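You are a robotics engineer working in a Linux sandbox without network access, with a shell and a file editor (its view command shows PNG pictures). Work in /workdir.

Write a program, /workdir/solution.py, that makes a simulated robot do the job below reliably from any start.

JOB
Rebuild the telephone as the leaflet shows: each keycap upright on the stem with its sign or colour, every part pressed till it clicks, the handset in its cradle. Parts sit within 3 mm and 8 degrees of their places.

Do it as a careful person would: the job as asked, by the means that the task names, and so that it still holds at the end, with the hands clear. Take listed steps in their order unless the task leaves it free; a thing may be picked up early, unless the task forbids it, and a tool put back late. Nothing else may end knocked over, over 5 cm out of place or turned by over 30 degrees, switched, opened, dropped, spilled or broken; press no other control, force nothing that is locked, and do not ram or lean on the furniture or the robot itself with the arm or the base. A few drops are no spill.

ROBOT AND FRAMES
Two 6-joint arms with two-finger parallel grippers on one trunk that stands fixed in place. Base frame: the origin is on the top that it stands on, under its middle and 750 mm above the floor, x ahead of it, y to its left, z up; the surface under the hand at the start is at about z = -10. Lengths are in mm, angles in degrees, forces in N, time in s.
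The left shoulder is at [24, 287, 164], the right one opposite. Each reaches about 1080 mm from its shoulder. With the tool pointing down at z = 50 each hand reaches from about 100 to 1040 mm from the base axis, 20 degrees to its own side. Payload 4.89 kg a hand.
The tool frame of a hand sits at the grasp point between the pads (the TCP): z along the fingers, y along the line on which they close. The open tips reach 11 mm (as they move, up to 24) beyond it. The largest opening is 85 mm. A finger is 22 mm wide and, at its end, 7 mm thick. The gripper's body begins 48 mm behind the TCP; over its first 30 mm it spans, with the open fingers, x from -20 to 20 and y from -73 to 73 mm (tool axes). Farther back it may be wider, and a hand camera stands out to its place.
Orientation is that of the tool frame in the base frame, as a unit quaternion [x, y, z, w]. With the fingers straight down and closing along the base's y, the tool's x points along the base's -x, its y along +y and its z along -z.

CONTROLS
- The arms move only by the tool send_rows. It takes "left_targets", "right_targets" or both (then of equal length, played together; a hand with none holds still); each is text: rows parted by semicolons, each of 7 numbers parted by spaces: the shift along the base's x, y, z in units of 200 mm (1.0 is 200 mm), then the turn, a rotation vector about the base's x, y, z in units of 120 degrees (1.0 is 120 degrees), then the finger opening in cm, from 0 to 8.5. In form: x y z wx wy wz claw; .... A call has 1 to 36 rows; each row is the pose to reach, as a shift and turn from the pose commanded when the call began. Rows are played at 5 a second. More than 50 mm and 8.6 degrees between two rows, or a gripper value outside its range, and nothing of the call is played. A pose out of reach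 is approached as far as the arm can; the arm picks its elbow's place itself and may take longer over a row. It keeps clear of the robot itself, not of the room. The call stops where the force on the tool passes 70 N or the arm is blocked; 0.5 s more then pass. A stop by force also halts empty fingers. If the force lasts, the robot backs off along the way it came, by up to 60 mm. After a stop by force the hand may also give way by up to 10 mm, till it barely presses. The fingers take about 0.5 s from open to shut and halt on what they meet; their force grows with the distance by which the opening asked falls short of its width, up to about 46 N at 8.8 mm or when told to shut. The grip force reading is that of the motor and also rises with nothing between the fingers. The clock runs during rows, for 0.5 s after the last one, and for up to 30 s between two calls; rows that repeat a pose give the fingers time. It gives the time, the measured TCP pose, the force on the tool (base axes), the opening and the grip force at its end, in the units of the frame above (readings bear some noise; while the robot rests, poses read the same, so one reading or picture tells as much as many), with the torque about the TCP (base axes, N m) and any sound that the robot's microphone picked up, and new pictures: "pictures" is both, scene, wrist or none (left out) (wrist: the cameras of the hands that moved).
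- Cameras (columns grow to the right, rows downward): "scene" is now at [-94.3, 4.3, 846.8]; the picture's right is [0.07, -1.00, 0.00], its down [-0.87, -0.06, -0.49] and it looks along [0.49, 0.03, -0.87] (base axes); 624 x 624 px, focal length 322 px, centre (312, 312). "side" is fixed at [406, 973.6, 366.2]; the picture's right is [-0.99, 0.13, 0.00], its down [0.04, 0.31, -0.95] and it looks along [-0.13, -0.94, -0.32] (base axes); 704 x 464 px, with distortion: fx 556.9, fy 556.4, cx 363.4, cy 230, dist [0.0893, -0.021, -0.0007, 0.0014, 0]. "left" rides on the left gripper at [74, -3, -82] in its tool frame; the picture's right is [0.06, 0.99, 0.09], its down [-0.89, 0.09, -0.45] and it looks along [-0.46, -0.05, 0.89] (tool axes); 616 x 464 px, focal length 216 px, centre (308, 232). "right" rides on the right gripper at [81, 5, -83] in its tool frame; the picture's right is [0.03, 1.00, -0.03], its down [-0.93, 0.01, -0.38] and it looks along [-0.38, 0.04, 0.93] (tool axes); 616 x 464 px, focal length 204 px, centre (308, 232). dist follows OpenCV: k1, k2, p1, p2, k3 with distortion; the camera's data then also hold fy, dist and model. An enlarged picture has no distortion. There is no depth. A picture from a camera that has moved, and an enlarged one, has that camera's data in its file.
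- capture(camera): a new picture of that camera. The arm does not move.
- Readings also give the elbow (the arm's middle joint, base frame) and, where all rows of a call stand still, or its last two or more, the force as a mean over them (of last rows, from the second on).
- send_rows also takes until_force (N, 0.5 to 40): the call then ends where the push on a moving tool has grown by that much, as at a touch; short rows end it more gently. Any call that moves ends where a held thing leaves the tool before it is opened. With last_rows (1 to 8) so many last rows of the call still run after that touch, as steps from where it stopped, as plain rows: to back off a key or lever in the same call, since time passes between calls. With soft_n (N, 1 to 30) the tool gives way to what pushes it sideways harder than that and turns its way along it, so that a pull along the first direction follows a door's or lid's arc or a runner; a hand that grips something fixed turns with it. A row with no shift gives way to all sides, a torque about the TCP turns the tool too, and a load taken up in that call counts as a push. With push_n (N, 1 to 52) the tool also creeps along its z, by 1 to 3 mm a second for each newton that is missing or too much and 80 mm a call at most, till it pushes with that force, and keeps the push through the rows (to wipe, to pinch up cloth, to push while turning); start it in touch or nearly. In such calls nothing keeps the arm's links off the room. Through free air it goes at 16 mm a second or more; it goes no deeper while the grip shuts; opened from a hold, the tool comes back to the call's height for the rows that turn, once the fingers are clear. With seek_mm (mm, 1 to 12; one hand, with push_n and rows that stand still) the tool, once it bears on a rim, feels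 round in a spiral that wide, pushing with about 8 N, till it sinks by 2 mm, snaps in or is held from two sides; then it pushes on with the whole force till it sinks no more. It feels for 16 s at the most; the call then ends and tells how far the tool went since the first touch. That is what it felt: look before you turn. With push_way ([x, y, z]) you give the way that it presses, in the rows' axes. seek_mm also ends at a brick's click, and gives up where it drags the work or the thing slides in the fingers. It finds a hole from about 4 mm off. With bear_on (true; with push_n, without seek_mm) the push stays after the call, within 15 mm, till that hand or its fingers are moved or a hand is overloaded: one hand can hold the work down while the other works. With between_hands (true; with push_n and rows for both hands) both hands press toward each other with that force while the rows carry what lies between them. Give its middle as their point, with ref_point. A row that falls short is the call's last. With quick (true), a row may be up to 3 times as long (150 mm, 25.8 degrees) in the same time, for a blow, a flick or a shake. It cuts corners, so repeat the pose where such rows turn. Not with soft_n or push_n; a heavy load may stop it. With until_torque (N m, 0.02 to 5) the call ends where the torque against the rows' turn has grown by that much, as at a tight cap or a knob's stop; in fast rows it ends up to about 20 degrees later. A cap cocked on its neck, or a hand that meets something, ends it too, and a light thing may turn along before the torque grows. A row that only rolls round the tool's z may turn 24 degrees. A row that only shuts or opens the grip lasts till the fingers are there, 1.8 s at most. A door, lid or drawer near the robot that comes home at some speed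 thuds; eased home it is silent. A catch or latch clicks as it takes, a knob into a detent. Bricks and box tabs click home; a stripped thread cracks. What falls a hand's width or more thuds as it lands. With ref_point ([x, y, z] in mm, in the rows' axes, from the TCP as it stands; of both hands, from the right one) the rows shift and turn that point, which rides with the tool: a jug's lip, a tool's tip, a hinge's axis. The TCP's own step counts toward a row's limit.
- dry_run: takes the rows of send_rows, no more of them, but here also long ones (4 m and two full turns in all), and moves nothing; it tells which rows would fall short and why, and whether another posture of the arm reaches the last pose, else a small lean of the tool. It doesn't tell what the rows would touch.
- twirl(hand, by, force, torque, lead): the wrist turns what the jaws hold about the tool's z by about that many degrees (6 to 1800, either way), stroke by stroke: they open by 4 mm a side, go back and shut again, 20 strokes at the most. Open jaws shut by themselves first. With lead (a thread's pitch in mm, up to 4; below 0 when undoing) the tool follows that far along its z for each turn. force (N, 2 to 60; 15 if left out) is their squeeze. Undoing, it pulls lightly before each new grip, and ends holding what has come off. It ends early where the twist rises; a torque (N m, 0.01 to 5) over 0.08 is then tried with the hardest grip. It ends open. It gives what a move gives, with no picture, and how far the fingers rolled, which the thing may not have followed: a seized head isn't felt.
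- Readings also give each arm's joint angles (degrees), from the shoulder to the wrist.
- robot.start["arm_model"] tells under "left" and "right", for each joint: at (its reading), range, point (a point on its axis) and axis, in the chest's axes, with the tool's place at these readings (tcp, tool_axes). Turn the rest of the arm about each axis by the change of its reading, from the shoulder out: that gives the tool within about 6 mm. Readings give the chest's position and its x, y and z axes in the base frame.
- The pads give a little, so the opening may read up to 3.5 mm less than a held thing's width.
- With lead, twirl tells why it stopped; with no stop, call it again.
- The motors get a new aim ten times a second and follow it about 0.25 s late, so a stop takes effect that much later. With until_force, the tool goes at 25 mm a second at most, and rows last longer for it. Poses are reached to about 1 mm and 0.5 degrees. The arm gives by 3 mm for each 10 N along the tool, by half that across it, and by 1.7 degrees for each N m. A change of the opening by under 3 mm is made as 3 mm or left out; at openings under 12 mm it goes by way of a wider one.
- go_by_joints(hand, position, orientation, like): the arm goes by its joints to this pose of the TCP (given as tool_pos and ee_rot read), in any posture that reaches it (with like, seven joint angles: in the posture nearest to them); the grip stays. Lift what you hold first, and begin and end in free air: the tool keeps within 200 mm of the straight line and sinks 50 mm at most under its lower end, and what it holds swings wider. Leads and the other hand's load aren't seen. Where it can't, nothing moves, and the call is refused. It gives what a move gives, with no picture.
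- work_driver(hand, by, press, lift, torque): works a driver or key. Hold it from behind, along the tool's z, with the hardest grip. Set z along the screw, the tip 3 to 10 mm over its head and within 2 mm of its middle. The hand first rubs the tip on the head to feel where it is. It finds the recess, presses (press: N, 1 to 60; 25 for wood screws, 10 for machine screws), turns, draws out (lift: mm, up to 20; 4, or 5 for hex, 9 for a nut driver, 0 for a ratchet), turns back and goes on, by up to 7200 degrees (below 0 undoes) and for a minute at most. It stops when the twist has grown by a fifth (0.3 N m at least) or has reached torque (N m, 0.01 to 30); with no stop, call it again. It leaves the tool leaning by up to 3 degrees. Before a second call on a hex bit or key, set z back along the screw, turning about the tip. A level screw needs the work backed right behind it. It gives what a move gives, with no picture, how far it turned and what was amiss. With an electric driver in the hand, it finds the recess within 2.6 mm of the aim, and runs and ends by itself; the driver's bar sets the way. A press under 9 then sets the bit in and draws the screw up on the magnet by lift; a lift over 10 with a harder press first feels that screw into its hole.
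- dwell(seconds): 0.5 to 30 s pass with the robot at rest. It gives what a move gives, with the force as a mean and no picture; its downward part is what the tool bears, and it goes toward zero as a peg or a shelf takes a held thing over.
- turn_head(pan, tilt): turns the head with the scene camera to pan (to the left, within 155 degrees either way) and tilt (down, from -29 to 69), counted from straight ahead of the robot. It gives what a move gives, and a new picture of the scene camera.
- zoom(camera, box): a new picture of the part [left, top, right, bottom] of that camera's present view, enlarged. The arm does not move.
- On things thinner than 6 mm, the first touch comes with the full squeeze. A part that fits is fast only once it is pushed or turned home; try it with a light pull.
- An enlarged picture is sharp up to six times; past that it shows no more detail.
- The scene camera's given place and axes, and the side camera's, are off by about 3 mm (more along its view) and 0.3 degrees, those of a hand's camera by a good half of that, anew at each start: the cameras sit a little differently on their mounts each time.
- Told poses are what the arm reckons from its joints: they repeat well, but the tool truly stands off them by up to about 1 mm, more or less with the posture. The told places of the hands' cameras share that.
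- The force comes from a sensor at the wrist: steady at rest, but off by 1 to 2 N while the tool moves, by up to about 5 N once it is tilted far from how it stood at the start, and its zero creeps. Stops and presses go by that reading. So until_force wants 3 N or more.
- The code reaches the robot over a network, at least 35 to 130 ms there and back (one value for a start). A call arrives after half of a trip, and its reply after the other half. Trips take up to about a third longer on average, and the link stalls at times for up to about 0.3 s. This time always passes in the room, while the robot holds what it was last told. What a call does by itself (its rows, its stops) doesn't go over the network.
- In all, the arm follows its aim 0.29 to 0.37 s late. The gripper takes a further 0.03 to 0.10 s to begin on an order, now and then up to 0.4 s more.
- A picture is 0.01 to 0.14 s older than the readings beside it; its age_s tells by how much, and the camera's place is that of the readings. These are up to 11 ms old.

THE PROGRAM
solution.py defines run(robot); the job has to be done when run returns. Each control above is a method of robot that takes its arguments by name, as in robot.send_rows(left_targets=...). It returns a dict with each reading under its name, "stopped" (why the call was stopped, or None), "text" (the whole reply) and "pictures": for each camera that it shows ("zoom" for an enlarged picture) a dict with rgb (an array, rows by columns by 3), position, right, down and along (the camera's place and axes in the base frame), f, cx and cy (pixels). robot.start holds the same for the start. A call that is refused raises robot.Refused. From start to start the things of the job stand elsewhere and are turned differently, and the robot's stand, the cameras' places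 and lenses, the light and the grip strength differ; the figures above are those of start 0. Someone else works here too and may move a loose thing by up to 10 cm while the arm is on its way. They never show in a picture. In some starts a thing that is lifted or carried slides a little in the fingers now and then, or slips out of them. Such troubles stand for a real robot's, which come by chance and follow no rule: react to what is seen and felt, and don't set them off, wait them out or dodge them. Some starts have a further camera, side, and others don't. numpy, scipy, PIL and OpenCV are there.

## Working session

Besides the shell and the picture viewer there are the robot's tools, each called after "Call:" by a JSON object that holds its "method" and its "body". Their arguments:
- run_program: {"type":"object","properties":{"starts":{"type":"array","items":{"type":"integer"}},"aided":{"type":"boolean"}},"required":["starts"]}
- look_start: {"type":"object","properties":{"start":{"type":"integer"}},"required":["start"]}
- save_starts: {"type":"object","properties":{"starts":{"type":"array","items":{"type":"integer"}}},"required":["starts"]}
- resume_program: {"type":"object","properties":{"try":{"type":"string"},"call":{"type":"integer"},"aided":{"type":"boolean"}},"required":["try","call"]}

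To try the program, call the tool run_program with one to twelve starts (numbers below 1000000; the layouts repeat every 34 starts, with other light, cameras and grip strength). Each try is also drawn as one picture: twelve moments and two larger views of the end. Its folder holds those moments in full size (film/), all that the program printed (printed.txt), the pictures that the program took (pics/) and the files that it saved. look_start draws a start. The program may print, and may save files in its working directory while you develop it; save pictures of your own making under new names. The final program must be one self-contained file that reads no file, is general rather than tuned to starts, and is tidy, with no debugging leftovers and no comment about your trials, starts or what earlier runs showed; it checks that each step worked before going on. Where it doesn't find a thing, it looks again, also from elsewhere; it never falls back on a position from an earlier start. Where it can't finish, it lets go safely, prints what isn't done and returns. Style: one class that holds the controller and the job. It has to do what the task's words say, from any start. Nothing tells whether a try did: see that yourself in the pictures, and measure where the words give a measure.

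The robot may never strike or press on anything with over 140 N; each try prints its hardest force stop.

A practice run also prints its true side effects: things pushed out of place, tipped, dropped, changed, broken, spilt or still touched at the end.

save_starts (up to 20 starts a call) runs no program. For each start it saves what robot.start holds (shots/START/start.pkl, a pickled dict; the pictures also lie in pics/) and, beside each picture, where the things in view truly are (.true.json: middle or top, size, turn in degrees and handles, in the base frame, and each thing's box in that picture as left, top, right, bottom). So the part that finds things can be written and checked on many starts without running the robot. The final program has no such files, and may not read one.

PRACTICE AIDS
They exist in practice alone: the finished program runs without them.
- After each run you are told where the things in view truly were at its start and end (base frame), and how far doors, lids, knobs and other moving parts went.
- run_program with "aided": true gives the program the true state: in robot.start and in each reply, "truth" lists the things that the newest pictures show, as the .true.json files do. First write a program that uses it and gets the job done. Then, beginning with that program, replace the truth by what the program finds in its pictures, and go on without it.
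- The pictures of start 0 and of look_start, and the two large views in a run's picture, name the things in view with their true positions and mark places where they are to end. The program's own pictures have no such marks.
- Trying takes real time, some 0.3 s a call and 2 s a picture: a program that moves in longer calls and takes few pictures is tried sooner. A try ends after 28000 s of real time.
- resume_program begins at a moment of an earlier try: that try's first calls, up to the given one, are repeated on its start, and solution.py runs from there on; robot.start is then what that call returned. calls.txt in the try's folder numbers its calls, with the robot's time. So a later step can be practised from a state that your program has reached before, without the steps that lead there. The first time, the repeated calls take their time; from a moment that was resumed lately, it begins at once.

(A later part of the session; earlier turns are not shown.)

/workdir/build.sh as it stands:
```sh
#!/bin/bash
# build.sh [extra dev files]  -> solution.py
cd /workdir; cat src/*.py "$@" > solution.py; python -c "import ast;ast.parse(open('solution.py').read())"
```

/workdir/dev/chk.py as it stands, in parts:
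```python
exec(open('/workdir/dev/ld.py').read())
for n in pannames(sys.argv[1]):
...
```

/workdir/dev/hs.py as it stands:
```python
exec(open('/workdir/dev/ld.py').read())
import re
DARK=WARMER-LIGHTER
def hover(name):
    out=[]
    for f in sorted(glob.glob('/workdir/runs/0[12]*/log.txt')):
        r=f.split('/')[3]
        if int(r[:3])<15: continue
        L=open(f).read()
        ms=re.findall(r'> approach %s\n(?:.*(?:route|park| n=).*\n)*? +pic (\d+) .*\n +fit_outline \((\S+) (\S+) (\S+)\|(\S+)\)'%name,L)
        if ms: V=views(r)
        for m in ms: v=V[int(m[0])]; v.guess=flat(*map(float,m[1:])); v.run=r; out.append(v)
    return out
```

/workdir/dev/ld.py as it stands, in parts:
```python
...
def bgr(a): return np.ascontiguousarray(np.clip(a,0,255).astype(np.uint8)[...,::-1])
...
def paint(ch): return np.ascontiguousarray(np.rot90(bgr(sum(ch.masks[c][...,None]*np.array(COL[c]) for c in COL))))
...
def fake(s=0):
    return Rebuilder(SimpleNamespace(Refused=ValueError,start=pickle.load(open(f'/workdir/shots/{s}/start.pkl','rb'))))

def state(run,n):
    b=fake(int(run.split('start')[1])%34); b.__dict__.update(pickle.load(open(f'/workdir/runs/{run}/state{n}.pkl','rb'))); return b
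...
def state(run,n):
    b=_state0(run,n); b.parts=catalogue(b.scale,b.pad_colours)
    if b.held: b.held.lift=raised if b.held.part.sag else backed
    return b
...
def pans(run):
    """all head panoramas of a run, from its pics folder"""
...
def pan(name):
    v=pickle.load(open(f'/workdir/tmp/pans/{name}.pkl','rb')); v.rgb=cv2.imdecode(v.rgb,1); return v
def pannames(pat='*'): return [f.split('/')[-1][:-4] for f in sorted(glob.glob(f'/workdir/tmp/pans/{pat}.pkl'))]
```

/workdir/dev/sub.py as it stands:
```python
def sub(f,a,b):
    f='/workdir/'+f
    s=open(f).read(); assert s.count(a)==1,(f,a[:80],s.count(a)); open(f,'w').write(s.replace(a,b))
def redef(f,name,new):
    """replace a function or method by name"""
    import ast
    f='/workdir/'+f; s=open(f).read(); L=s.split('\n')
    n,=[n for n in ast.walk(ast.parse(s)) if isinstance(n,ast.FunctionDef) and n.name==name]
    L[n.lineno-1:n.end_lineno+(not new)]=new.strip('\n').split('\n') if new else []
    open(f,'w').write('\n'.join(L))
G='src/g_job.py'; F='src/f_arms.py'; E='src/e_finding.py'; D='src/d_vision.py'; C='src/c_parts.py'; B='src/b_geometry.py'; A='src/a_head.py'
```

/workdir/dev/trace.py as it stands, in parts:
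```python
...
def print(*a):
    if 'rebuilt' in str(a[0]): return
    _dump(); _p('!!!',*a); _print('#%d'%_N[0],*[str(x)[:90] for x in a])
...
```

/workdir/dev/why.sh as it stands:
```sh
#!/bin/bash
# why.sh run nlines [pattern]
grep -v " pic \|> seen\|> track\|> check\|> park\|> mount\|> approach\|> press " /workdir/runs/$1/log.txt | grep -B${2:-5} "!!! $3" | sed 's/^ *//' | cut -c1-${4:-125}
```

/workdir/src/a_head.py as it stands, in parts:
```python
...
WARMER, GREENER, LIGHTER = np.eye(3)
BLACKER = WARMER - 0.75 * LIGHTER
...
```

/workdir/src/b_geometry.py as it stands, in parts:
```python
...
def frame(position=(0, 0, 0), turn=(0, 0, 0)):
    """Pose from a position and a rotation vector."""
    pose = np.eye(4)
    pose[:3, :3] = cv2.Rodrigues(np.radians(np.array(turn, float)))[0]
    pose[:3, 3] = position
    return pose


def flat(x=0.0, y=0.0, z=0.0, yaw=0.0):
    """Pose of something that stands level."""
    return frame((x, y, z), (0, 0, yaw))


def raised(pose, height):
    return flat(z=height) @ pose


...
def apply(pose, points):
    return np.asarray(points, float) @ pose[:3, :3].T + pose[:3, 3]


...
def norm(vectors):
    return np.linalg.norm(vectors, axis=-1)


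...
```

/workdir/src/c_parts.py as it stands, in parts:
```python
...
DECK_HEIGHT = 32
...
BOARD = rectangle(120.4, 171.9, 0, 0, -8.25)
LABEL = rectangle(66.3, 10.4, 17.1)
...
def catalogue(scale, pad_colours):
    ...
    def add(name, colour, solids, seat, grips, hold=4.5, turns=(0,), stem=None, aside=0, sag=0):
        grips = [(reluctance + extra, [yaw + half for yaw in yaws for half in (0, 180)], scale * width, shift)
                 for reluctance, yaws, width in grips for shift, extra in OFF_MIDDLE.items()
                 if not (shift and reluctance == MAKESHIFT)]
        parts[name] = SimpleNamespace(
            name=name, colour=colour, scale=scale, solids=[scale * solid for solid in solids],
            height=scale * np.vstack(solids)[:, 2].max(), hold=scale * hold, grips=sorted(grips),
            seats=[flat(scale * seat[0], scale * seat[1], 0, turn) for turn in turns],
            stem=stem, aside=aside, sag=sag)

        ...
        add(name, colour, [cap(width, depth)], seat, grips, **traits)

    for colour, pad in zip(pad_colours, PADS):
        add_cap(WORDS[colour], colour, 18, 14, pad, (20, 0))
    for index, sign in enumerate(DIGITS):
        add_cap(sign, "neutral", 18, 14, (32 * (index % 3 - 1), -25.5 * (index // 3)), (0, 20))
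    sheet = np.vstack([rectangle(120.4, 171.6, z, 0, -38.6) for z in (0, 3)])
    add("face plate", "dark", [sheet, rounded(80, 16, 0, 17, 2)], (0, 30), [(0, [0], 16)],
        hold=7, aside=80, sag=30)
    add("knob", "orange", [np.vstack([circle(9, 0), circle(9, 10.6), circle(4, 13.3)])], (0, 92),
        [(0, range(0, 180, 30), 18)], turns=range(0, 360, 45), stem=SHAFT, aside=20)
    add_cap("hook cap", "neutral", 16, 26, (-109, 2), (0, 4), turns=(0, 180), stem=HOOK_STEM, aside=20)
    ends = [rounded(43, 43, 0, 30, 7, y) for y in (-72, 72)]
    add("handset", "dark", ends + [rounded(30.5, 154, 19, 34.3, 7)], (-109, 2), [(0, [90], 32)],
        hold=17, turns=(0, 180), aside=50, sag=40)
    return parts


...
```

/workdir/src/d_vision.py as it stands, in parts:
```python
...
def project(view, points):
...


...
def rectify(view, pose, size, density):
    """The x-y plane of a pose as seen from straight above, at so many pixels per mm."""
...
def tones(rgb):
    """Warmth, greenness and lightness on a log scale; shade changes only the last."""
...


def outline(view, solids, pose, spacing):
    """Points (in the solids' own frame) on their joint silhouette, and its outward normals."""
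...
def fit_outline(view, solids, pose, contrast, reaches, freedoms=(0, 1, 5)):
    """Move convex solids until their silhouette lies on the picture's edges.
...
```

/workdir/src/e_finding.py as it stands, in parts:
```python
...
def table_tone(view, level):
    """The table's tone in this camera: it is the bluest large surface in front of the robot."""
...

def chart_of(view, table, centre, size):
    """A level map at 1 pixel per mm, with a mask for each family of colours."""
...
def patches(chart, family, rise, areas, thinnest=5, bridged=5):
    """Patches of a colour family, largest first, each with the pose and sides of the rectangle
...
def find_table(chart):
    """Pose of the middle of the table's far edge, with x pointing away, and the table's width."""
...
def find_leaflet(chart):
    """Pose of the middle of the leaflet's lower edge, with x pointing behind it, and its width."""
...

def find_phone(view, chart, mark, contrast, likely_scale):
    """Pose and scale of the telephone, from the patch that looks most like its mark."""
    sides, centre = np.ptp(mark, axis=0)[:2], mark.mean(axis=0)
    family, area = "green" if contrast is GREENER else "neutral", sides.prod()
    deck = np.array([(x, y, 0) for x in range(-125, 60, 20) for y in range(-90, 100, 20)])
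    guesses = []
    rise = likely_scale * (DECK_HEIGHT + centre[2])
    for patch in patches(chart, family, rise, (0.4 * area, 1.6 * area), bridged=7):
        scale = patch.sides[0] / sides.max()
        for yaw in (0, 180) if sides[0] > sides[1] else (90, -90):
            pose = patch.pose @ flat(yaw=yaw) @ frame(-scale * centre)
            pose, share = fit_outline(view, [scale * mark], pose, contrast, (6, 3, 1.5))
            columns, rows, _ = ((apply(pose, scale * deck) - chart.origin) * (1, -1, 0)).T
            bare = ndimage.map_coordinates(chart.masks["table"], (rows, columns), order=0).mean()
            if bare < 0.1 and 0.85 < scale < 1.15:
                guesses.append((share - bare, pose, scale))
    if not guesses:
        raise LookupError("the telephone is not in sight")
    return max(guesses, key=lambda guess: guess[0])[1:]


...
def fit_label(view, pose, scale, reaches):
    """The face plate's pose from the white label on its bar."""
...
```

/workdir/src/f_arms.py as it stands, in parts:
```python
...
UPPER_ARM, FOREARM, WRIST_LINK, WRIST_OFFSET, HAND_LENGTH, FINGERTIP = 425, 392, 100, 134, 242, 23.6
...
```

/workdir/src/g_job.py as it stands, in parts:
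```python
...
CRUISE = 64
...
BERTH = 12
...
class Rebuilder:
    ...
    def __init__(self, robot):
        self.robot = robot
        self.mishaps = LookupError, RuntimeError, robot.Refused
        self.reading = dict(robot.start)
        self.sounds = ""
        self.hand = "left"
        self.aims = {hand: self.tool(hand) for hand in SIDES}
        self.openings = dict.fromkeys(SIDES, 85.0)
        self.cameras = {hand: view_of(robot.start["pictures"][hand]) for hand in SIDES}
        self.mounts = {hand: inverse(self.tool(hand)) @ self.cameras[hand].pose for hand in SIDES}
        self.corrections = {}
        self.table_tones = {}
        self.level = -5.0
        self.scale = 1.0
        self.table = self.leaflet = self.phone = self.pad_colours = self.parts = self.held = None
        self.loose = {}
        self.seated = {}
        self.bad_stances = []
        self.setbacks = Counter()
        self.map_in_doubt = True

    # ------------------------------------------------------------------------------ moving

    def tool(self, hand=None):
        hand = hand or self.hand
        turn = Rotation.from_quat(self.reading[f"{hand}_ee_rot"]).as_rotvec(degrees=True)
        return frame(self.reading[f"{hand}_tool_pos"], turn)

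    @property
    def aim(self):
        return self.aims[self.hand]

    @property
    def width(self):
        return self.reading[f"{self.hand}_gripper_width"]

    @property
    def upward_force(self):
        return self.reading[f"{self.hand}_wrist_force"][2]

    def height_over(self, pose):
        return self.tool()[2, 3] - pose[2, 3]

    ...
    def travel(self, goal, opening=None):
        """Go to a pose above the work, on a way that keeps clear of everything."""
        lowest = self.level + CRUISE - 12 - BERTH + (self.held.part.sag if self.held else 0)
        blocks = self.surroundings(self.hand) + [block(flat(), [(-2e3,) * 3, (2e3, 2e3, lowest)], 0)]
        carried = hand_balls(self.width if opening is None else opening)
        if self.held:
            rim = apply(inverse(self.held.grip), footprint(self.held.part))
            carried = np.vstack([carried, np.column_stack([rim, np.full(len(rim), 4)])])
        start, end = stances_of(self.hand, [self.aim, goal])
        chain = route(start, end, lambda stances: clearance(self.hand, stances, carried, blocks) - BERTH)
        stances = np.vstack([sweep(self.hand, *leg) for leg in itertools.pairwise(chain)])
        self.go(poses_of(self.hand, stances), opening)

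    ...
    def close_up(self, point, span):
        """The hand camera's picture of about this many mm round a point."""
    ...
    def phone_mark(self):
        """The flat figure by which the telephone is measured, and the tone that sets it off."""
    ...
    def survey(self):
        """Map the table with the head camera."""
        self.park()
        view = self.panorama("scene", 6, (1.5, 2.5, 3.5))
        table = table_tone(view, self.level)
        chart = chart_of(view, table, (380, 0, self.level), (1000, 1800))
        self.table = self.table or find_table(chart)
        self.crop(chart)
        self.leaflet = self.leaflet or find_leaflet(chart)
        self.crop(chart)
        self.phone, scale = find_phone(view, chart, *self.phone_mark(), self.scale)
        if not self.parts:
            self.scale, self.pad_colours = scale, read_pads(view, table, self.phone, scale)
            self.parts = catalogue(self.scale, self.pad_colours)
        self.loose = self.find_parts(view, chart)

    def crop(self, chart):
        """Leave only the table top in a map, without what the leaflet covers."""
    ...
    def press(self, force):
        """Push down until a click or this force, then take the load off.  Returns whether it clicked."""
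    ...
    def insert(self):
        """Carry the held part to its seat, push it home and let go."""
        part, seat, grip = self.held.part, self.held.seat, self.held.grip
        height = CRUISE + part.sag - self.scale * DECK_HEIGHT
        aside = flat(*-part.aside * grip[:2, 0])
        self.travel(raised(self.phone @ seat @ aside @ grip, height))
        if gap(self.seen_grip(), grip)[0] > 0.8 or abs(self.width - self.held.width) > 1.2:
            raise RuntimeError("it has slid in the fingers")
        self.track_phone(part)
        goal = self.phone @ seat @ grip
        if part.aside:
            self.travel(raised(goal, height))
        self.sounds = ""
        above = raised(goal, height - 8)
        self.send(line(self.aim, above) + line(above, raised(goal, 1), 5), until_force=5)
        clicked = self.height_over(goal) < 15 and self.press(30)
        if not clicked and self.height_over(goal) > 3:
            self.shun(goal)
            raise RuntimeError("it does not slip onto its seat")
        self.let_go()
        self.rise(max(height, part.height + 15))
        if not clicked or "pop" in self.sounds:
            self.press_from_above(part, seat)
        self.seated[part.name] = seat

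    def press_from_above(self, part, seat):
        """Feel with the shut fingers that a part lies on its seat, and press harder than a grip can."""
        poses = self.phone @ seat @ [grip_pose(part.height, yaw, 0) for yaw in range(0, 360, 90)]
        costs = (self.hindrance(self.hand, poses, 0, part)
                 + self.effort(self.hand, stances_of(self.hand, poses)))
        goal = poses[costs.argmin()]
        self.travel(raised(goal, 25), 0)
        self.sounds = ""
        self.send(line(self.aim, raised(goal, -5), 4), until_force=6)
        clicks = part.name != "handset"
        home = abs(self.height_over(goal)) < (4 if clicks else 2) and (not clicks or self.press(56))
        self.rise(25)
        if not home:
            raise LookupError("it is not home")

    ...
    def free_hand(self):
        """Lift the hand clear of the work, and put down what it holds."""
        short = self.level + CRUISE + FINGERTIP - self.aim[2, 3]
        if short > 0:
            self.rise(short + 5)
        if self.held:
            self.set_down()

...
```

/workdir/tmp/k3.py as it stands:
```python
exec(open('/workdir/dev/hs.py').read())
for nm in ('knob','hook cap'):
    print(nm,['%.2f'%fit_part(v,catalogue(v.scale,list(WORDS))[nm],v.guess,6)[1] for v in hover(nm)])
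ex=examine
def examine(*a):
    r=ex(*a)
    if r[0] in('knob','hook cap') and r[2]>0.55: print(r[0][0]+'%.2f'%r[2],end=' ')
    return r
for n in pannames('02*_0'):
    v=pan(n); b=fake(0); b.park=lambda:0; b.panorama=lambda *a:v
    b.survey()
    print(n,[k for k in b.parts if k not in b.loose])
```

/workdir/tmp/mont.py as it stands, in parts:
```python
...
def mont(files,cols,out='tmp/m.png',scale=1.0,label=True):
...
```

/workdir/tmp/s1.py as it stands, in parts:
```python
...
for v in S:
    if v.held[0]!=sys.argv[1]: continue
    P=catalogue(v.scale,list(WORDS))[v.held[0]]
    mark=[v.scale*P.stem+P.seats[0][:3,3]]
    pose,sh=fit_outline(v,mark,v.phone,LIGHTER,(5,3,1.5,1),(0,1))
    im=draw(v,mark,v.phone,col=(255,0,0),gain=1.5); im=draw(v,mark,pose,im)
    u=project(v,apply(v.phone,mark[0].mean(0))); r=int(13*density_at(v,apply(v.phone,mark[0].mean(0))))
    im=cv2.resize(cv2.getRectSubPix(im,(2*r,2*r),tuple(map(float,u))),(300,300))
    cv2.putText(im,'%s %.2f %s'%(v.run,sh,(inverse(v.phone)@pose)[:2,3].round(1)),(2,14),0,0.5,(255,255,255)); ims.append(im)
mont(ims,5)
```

View /workdir/tmp/m.png

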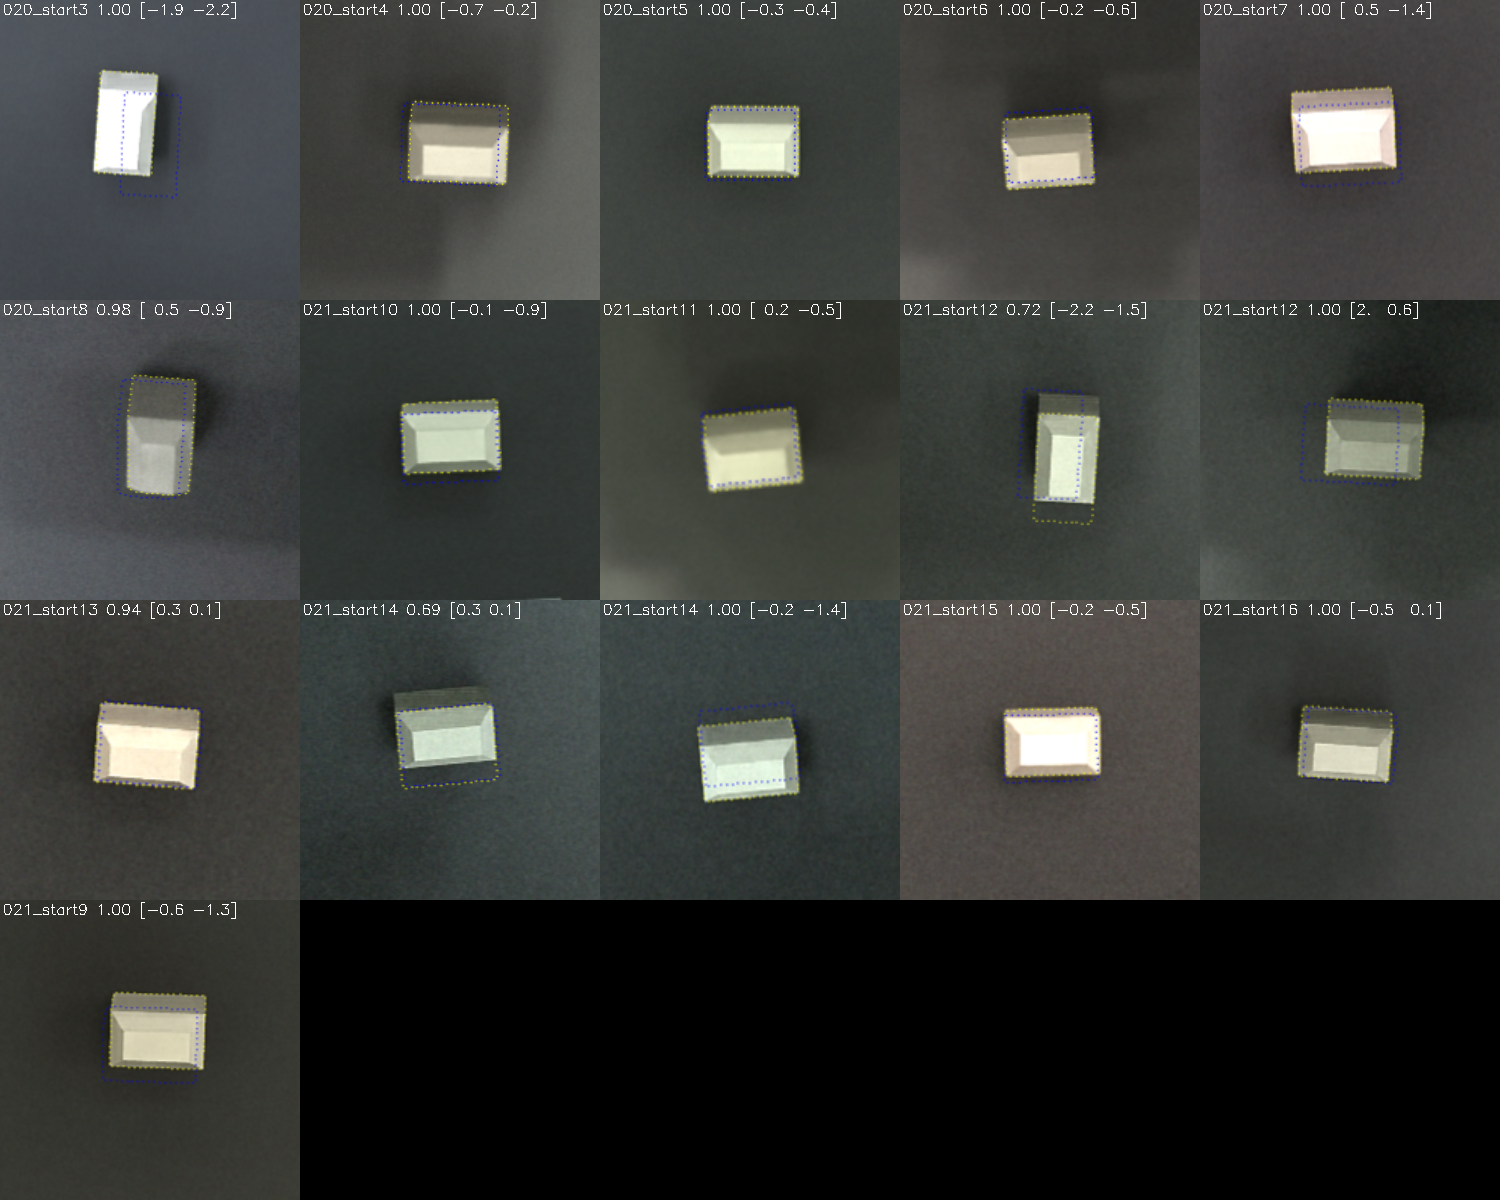

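```bash
cd /workdir && cat > tmp/e.py <<'E'
exec(open('dev/sub.py').read())
open(D,'a').write('''

def fit_bevelled(view, solids, pose, contrast, freedoms=(0, 1, 5)):
    """The same where a bevel could pass for the outline: first find where all sides show an edge."""
    points, normals = outline(view, solids, pose, 3)
    shifts = np.mgrid[-6:6:49j, -6:6:49j, :1].reshape(3, -1).T
    pixels = project(view, apply(pose, points + shifts[:, None]))
    inner, outer = (tones(cv2.remap(view.rgb, np.float32(pixels + step * normals), None, cv2.INTER_LINEAR))
                    for step in (-2.5, 2.5))
    votes = np.arcsinh((inner - outer) @ contrast / 0.1).sum(axis=1)
    return fit_outline(view, solids, pose @ frame(shifts[votes.argmax()]), contrast, (0.8, 0.6), freedoms)
''')
redef(E,'fit_blank_cap','')
redef(E,'fit_part','''
def fit_part(view, part, pose, reach):
    """Pose of an unlettered part that lies within reach of a guess, and the certainty."""
    reaches = [step for step in (12, 12, 6, 6, 3, 3) if step <= reach]
    if part.name == "knob":
        pose, share = fit_outline(view, part.solids, pose, WARMER, [*reaches, 1.5], (0, 1))
        return pose, share ** 0.7
    if part.name == "hook cap":
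        pose, _ = fit_outline(view, part.solids, pose, WARMER, reaches)
        pose, share = fit_bevelled(view, part.solids, pose, WARMER)
        unevenness = tones(rectify(view, raised(pose, part.height), (8, 14), 2))[..., 2].std()
        return pose, share ** 0.5 - max(unevenness - 0.1, 0)
    pose, share = fit_outline(view, part.solids, pose, BLACKER, reaches)
    if part.name == "face plate":
        pose, label_share = fit_label(view, pose, part.scale, (3, 1.5, 0.8))
        share = min(1.4 * share, label_share)
    return pose, share ** 0.3
''')
redef(G,'track_phone','''
    def track_phone(self, part):
        """Measure the telephone anew, by the mark that is nearest to a part's seat."""
        mark, contrast = self.phone_mark()
        mark = self.scale * mark if part.stem is None else self.scale * part.stem + part.seats[0][:3, 3]
        view = self.close_up(apply(self.phone, mark.mean(axis=0)), 1.5 * norm(np.ptp(mark, axis=0)))
        if part.stem is None:
            pose, share = fit_outline(view, [mark], self.phone, contrast, (5, 3, 1.5, 1))
        else:
            pose, share = fit_bevelled(view, [mark], self.phone, LIGHTER, (0, 1))
        if share < 0.4:
            raise LookupError("the telephone is not where it was")
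        self.phone = pose
''')
E
python tmp/e.py; sed -i 's/fit_outline(v,mark,v.phone,LIGHTER,(5,3,1.5,1),(0,1))/fit_bevelled(v,mark,v.phone,LIGHTER,(0,1))/; s/if v.held\[0\]!=sys.argv\[1\]: continue/pass/; s/(300,300))/(190,190))/; s/mont(ims,5)/mont(ims,8)/; s/v.run,sh/v.run[9:],sh/' tmp/s1.py; python tmp/k3.py; python tmp/s1.py; grep -n "^$" src/e_finding.py | awk -F: 'NR>2 && $1==p+1 && p==q+1 {print "triple blank", $1} {q=p; p=$1}'
```

```text
knob ['0.99', '0.96', '0.95', '0.93', '0.96', '0.94', '0.94', '0.94', '0.92', '0.96', '0.94', '0.93', '0.95', '0.94', '0.94', '0.94', '0.94', '0.94', '0.96', '0.95']
hook cap ['0.00', '0.98', '0.92', '0.98', '0.95', '0.99', '0.99', '0.94', '0.99', '0.91', '0.99', '0.89', '0.86', '1.00', '0.88', '0.91', '0.99', '0.97', '0.93', '0.90', '0.99', '1.00']
k1.00 k0.65 k0.62 h1.00 020_start3_0 []
k0.89 h1.00 h0.69 020_start4_0 []
k0.95 h1.00 020_start5_0 []
k0.95 k0.58 k0.62 h1.00 020_start6_0 []
k0.95 k0.65 h1.00 h0.56 h0.62 020_start7_0 []
k1.00 h0.84 h0.67 020_start8_0 []
k1.00 k0.55 k0.58 h1.00 h0.56 h0.63 h0.64 021_start10_0 ['HELP', '9']
k0.97 k0.62 h1.00 h0.60 021_start11_0 []
k1.00 k0.55 h0.89 021_start12_0 []
k0.89 k0.58 k0.65 h1.00 h0.64 h0.66 h0.55 021_start13_0 ['FOOD']
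k0.97 h1.00 h0.74 h0.58 h0.59 021_start14_0 []
k0.97 k0.65 h1.00 021_start15_0 []
k0.95 k0.58 h0.93 021_start16_0 []
k0.97 h1.00 h0.59 h0.70 021_start9_0 []
triple blank 204
```

View /workdir/tmp/m.png

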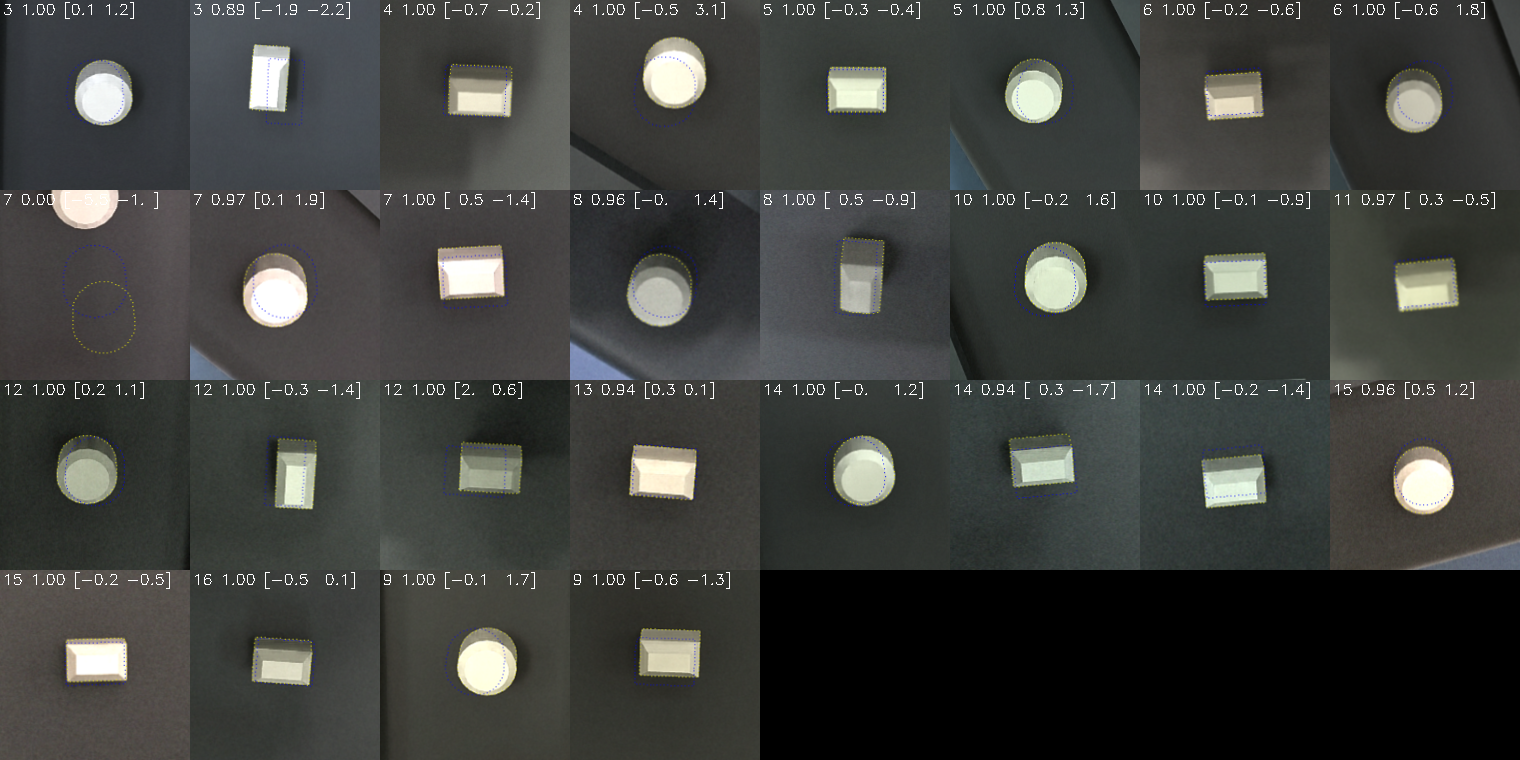

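```bash
cd /workdir && cat > tmp/e.py <<'E'
exec(open('dev/sub.py').read())
sub(C,"(0, 92),","(0, 93.2),")
s=open(E).read().replace('\n\n\n\n','\n\n\n'); open(E,'w').write(s)
E
python tmp/e.py; dev/why.sh 021_start13 3 | tail -32; cat > tmp/p1.py <<'E'
exec(open('/workdir/dev/ld.py').read())
import os
ns=sorted(int(f.split('state')[1][:-4]) for f in glob.glob('runs/021_start13/state*.pkl')); print(ns)
b=state('021_start13',ns[-1])
P=pans('021_start13'); print(len(P))
v=P[-1]()
table=table_tone(v,b.level); ch=chart_of(v,table,(380,0,b.level),(1000,1800)); b.crop(ch)
for p in patches(ch,'neutral',49,(200,2500),bridged=7): print(p.pose[:3,3],p.sides)
u=project(v,apply(b.phone,(0,0,0)))
im=cv2.getRectSubPix(bgr(v.rgb),(800,700),tuple(map(float,u)))
c=((b.phone[:3,3]-ch.origin)*(1,-1,0))[:2]
m=np.rot90(paint(ch),-1).copy(); m=np.rot90(cv2.getRectSubPix(m,(350,400),tuple(map(float,c)))).copy()
mont([im,cv2.resize(m,(800,700),interpolation=0)],2,scale=0.8)
E
python tmp/p1.py
```

```text
#407 t=560.9 r n=8 [483.8, -104.6, 135.2] F [0.6, -0.1, 0.4] w 31.7   
#414 t=565.3 r n=9 [476.1, 166.0, 135.3] F [0.3, -0.3, 0.5] w 31.7   
#421 t=570.0 r n=13 [475.6, 364.2, 135.6] F [0.1, -0.7, -0.5] w 31.7   
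!!! knob: it is nowhere to be seen
> survey
route via 1
#428 t=577.1 r n=26 [-73.3, -175.4, 704.8] F [0.4, 0.2, -0.3] w 19.7   
!!! knob: the telephone is not in sight
> survey
!!! knob: the telephone is not in sight
> survey
!!! knob: the telephone is not in sight
> survey
!!! knob: the telephone is not in sight
!!! Not mounted: knob, handset.
[427, 446, 464, 482, 500]
5
[-113.82  145.64   40.84] [201.503662109375, 13.537256240844727]
[  41.91 -466.99   40.84] [91.73226928710938, 41.28116989135742]
[340.21 -63.44  40.84] [74.59027099609375, 15.164918899536133]
[  -3.49 -478.07   40.84] [56.31821823120117, 29.798006057739258]
[-5.53 43.51 40.84] [73.04053497314453, 17.627239227294922]
[314.62  53.75  40.84] [28.4842529296875, 16.276702880859375]
[302.33 -94.7   40.84] [20.73049545288086, 19.788204193115234]
[277.36 -59.84  40.84] [20.73049545288086, 18.84591293334961]
[221.56 -89.6   40.84] [20.610681533813477, 19.536516189575195]
[306.1  -27.33  40.84] [19.7882080078125, 19.7882080078125]
[304.22 -61.25  40.84] [19.7882080078125, 19.7882080078125]
[250.51 -57.48  40.84] [19.7882080078125, 19.788188934326172]
[225.88 -22.25  40.84] [20.34588050842285, 19.48509407043457]
[279.72 -25.44  40.84] [19.7882080078125, 19.7882080078125]
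[248.62 -91.4   40.84] [19.788204193115234, 19.788204193115234]
[223.65 -56.07  40.84] [20.730499267578125, 18.845897674560547]
[275.48 -93.29  40.84] [19.7882080078125, 18.845916748046875]
[253.1  -23.79  40.84] [20.474742889404297, 18.85384750366211]
[ -60.15 -404.92   40.84] [24.565601348876953, 10.31380844116211]
```

View /workdir/tmp/m.png

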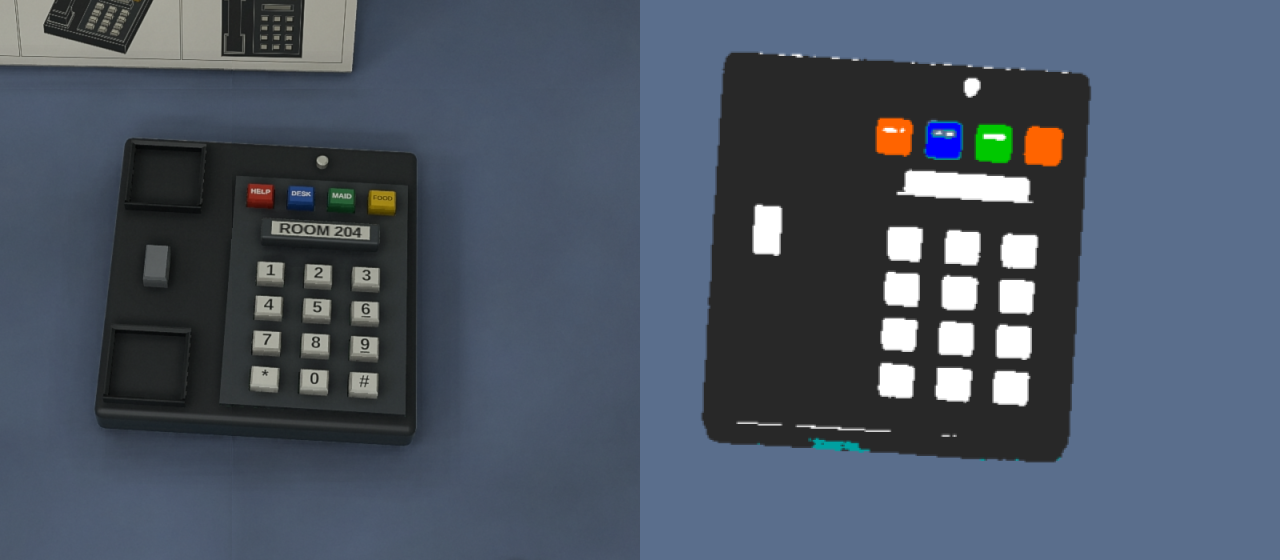

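```bash
cd /workdir && cat > tmp/e.py <<'E'
exec(open('dev/sub.py').read())
redef(E,'find_phone','''
def find_phone(view, chart, mark, contrast, known_scale):
    """Pose and scale of the telephone, from the patch that looks most like its mark."""
    sides, centre = np.ptp(mark, axis=0)[:2], mark.mean(axis=0)
    family, area = "green" if contrast is GREENER else "neutral", sides.prod()
    deck = np.array([(x, y, 0) for x in range(-125, 60, 20) for y in range(-90, 100, 20)])
    guesses = []
    rise = (known_scale or 1) * (DECK_HEIGHT + centre[2])
    for patch in patches(chart, family, rise, (0.4 * area, 2.5 * area), bridged=7):
        scale = known_scale or patch.sides[0] / sides.max()
        for yaw in (0, 180) if sides[0] > sides[1] else (90, -90):
            pose = patch.pose @ flat(yaw=yaw) @ frame(-scale * centre)
            pose, share = fit_outline(view, [scale * mark], pose, contrast, (6, 3, 1.5))
            columns, rows, _ = ((apply(pose, scale * deck) - chart.origin) * (1, -1, 0)).T
            bare = ndimage.map_coordinates(chart.masks["table"], (rows, columns), order=0).mean()
            if bare < 0.1 and share > 0.35 and 0.85 < scale < 1.15:
                guesses.append((share - bare, pose, scale))
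    if not guesses:
        raise LookupError("the telephone is not in sight")
    return max(guesses, key=lambda guess: guess[0])[1:]
''')
sub(G,"*self.phone_mark(), self.scale)","*self.phone_mark(), self.scale)")
sub(G,"""        self.scale = 1.0
        self.table = self.leaflet = self.phone = self.pad_colours = self.parts = self.held = None
""","""        self.table = self.leaflet = self.phone = self.scale = None
        self.pad_colours = self.parts = self.held = None
""")
sub(C,"hold=7, aside=80, sag=30","hold=7, aside=80, sag=55")
sub(C,"aside=50, sag=40","aside=50, sag=60")
sub(G,"short = self.level + CRUISE + FINGERTIP - self.aim[2, 3]","short = self.cruising_level + FINGERTIP - self.aim[2, 3]")
sub(G,"lowest = self.level + CRUISE - 12 - BERTH + (self.held.part.sag if self.held else 0)","lowest = self.cruising_level - 12 - BERTH")
sub(G,"""    def height_over(self""","""    @property
    def cruising_level(self):
        return self.level + CRUISE + (self.held.part.sag if self.held else 0)

    def height_over(self""")
sub(G,"clicked = self.height_over(goal) < 15 and self.press(30)","clicked = part.clicks and self.height_over(goal) < 15 and self.press(30)")
sub(G,"""        clicks = part.name != "handset"
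        home = abs(self.height_over(goal)) < (4 if clicks else 2) and (not clicks or self.press(56))
""","""        offset = abs(self.height_over(goal))
        home = offset < 4 and self.press(56) if part.clicks else offset < 2
""")
sub(C,"stem=stem, aside=aside, sag=sag)",'stem=stem, aside=aside, sag=sag, clicks=name != "handset")')
sub(G,"        if share < 0.4:\n            raise LookupError(\"the telephone","        if share < (0.4 if part.stem is None else 0.7):\n            raise LookupError(\"the telephone")
E
python tmp/e.py; cat > tmp/p2.py <<'E'
exec(open('/workdir/dev/ld.py').read())
fo=fit_outline
def fit_outline(*a):
    r=fo(*a); print('%.2f'%r[1],end=' '); return r
for n in pannames('02*'):
    v=pan(n); table=table_tone(v,-5); first=n.endswith('_0')
    ch=chart_of(v,table,(380,0,-5 if first else v.level),(1000,1800))
    b=fake(0); b.table=find_table(ch); b.crop(ch); b.leaflet=find_leaflet(ch); b.crop(ch)
    for m in ((BOARD,GREENER),(LABEL+(0,30,0),LIGHTER)):
        try: p,s=find_phone(v,ch,*m,None if first else v.scale); print('|',n,p[:2,3].round(),end='\n'); break
        except LookupError: print('-',end=' ')
E
python tmp/p2.py; dev/why.sh 021_start12 14 HELP | head -40
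```

```text
1.00 1.00 | 020_start3_0 [311. -24.]
- 0.48 0.48 1.00 1.00 0.33 0.33 0.38 0.40 0.36 0.36 0.23 0.29 0.32 0.24 0.31 0.31 0.38 0.41 0.36 0.36 0.39 0.42 0.40 0.40 0.29 0.29 0.36 0.36 0.38 0.43 0.36 0.36 0.38 0.38 0.34 0.36 | 020_start3_1 [300.  -7.]
- 0.50 0.50 1.00 1.00 0.31 0.30 0.28 0.24 0.26 0.18 0.32 0.29 0.43 0.38 0.33 0.33 0.41 0.41 0.38 0.38 0.39 0.39 0.29 0.29 0.38 0.38 0.33 0.33 0.40 0.40 0.32 0.43 0.38 0.38 | 020_start3_2 [300.  -7.]
1.00 1.00 | 020_start4_0 [338.  20.]
0.51 0.51 | 020_start4_1 [337.  20.]
- 0.18 0.18 0.28 0.21 1.00 1.00 0.46 0.43 0.31 0.33 0.38 0.36 0.40 0.40 0.31 0.36 0.45 0.30 0.15 0.33 0.38 0.38 0.30 0.28 0.38 0.38 0.33 0.30 0.45 0.45 0.40 0.40 0.28 0.28 | 020_start4_2 [332.  12.]
- 0.18 0.14 1.00 1.00 0.24 0.24 0.43 0.41 0.33 0.28 0.36 0.33 0.26 0.26 0.40 0.40 0.42 0.42 0.40 0.40 0.00 0.28 0.33 0.33 0.38 0.38 0.42 0.42 0.42 0.42 0.25 0.28 0.50 0.47 | 020_start4_3 [332.  12.]
0.89 0.88 | 020_start5_0 [273.  46.]
1.00 1.00 | 020_start6_0 [337. -81.]
- 1.00 1.00 0.19 0.33 0.00 0.00 0.48 0.48 0.29 0.29 | 020_start6_1 [321. -74.]
1.00 1.00 | 020_start7_0 [311. -56.]
1.00 1.00 | 020_start7_1 [297. -53.]
1.00 1.00 | 020_start7_2 [297. -53.]
- 0.00 0.00 1.00 1.00 0.26 0.21 0.00 0.10 0.09 0.09 0.35 0.28 0.26 0.26 0.42 0.42 0.23 0.25 0.25 0.25 0.24 0.24 0.31 0.31 0.32 0.32 0.25 0.25 0.35 0.35 0.35 0.37 0.40 0.40 0.25 0.25 | 020_start7_3 [296. -61.]
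0.81 0.81 | 020_start8_0 [390. -15.]
0.99 1.00 | 020_start8_1 [382.  -9.]
- 1.00 1.00 0.40 0.40 0.46 0.46 0.36 0.38 0.41 0.41 0.36 0.36 0.36 0.19 0.43 0.43 0.35 0.35 0.59 0.59 0.30 0.31 0.43 0.43 0.43 0.31 0.40 0.40 0.43 0.31 0.33 0.36 | 020_start8_2 [383. -11.]
1.00 1.00 | 021_start10_0 [ 307. -156.]
1.00 1.00 | 021_start11_0 [ 358. -120.]
1.00 1.00 | 021_start11_1 [ 360. -120.]
- 0.24 0.22 0.31 0.31 0.38 0.38 1.00 1.00 0.44 0.42 0.29 0.29 0.34 0.36 0.40 0.36 0.33 0.38 0.29 0.29 0.28 0.25 0.40 0.36 0.29 0.24 0.33 0.36 0.42 0.33 0.45 0.42 0.36 0.38 0.40 0.43 0.26 0.26 | 021_start11_2 [ 358. -120.]
- 0.00 0.00 0.31 0.31 0.38 0.38 1.00 1.00 0.42 0.42 0.32 0.32 0.40 0.40 0.40 0.42 0.26 0.31 0.28 0.30 0.24 0.29 0.40 0.40 0.38 0.38 0.26 0.21 0.38 0.40 0.25 0.28 0.29 0.31 0.40 0.42 0.43 0.43 | 021_start11_3 [ 358. -120.]
1.00 1.00 | 021_start12_0 [ 308. -177.]
0.99 0.99 | 021_start12_1 [ 253. -165.]
1.00 1.00 | 021_start13_0 [306. -61.]
- 0.15 0.12 0.13 0.00 1.00 1.00 0.23 0.29 0.43 0.40 0.24 0.24 0.28 0.28 0.44 0.44 0.29 0.27 0.23 0.23 0.35 0.35 0.30 0.28 0.23 0.23 0.18 0.20 0.32 0.30 0.27 0.27 0.29 0.29 0.27 0.27 | 021_start13_1 [308. -61.]
- 0.08 0.10 0.18 0.15 1.00 1.00 0.29 0.33 0.41 0.40 0.26 0.26 0.29 0.29 0.43 0.25 0.26 0.26 0.44 0.44 0.35 0.35 0.30 0.57 0.27 0.31 0.26 0.26 0.27 0.27 0.29 0.29 0.34 0.34 0.29 0.29 | 021_start13_2 [308. -61.]
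- 0.17 0.17 0.15 0.13 1.00 1.00 0.33 0.31 0.40 0.41 0.24 0.26 0.28 0.28 0.21 0.29 0.35 0.35 0.44 0.44 0.23 0.20 0.27 0.27 0.30 0.33 0.20 0.30 0.34 0.34 0.29 0.27 0.29 0.29 0.27 0.27 | 021_start13_3 [308. -61.]
1.00 1.00 | 021_start14_0 [410. -22.]
0.98 0.98 | 021_start15_0 [326. -63.]
1.00 1.00 | 021_start16_0 [159.  89.]
- 0.46 0.44 1.00 1.00 0.31 0.31 0.37 0.37 0.36 0.43 | 021_start16_1 [158.  91.]
- 0.42 0.42 1.00 1.00 0.35 0.35 0.52 0.52 0.31 0.38 | 021_start16_2 [158.  91.]
- 0.42 0.42 1.00 1.00 0.25 0.25 0.50 0.48 0.33 0.33 | 021_start16_3 [158.  91.]
1.00 1.00 | 021_start9_0 [298. -67.]
< approach left w 18.2 lean 30 cost 48.0 direct True
> pick
#120 t=148.3 l n=7 [124.1, -11.2, 28.2] F [-0.6, 0.0, -0.5] w 26.7   
#121 t=149.7 l n=2 [124.1, -11.2, 28.3] F [-0.1, 0.2, -0.2] w 18.4   
< seen_grip (-8.9 -0.5 28.0|-90.0) d0.5
#123 t=151.1 l n=3 [146.0, -41.2, 92.3] F [0.4, 0.1, -0.2] w 18.4   
< pick held (-8.9 -0.5 28.0|-90.0)
> insert
#124 t=153.6 l n=9 [325.2, -122.2, 92.6] F [-1.1, -1.3, 0.0] w 18.4   
< seen_grip (-9.0 -0.1 27.9|-90.0) d0.4
fit_outline (257.2 -166.3 32.0|-89.4) d(0.5 -0.7 0.0|-0.1) 0.90
#127 t=156.1 l n=6 [324.0, -122.7, 64.1] F [-0.6, 0.0, 1.6] w 18.4  stopped in row 6 (left hand): the force on the tool chang
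#128 t=157.6 l n=4 [324.2, -122.5, 63.7] F [-4.8, 6.1, 27.7] w 18.4   
#129 t=158.5 l n=1 [323.9, -122.8, 64.1] F [0.9, -0.7, 4.0] w 18.4   
!!! HELP: it does not slip onto its seat
```

```bash
cd /workdir && cat > tmp/e.py <<'E'
exec(open('dev/sub.py').read())
sub(E,"""    family, area = "green" if contrast is GREENER else "neutral", sides.prod()
""","""    family, least_share = ("green", 0.35) if contrast is GREENER else ("neutral", 0.7)
""")
sub(E,"(0.4 * area, 2.5 * area), bridged=7","sides.prod() * np.array([0.4, 2.5]), bridged=7")
sub(E,"share > 0.35 and","share > least_share and")
E
python tmp/e.py; ./build.sh dev/trace.py; rm -rf runs/020*/pics runs/021*/pics
```

```text
(no output)
```

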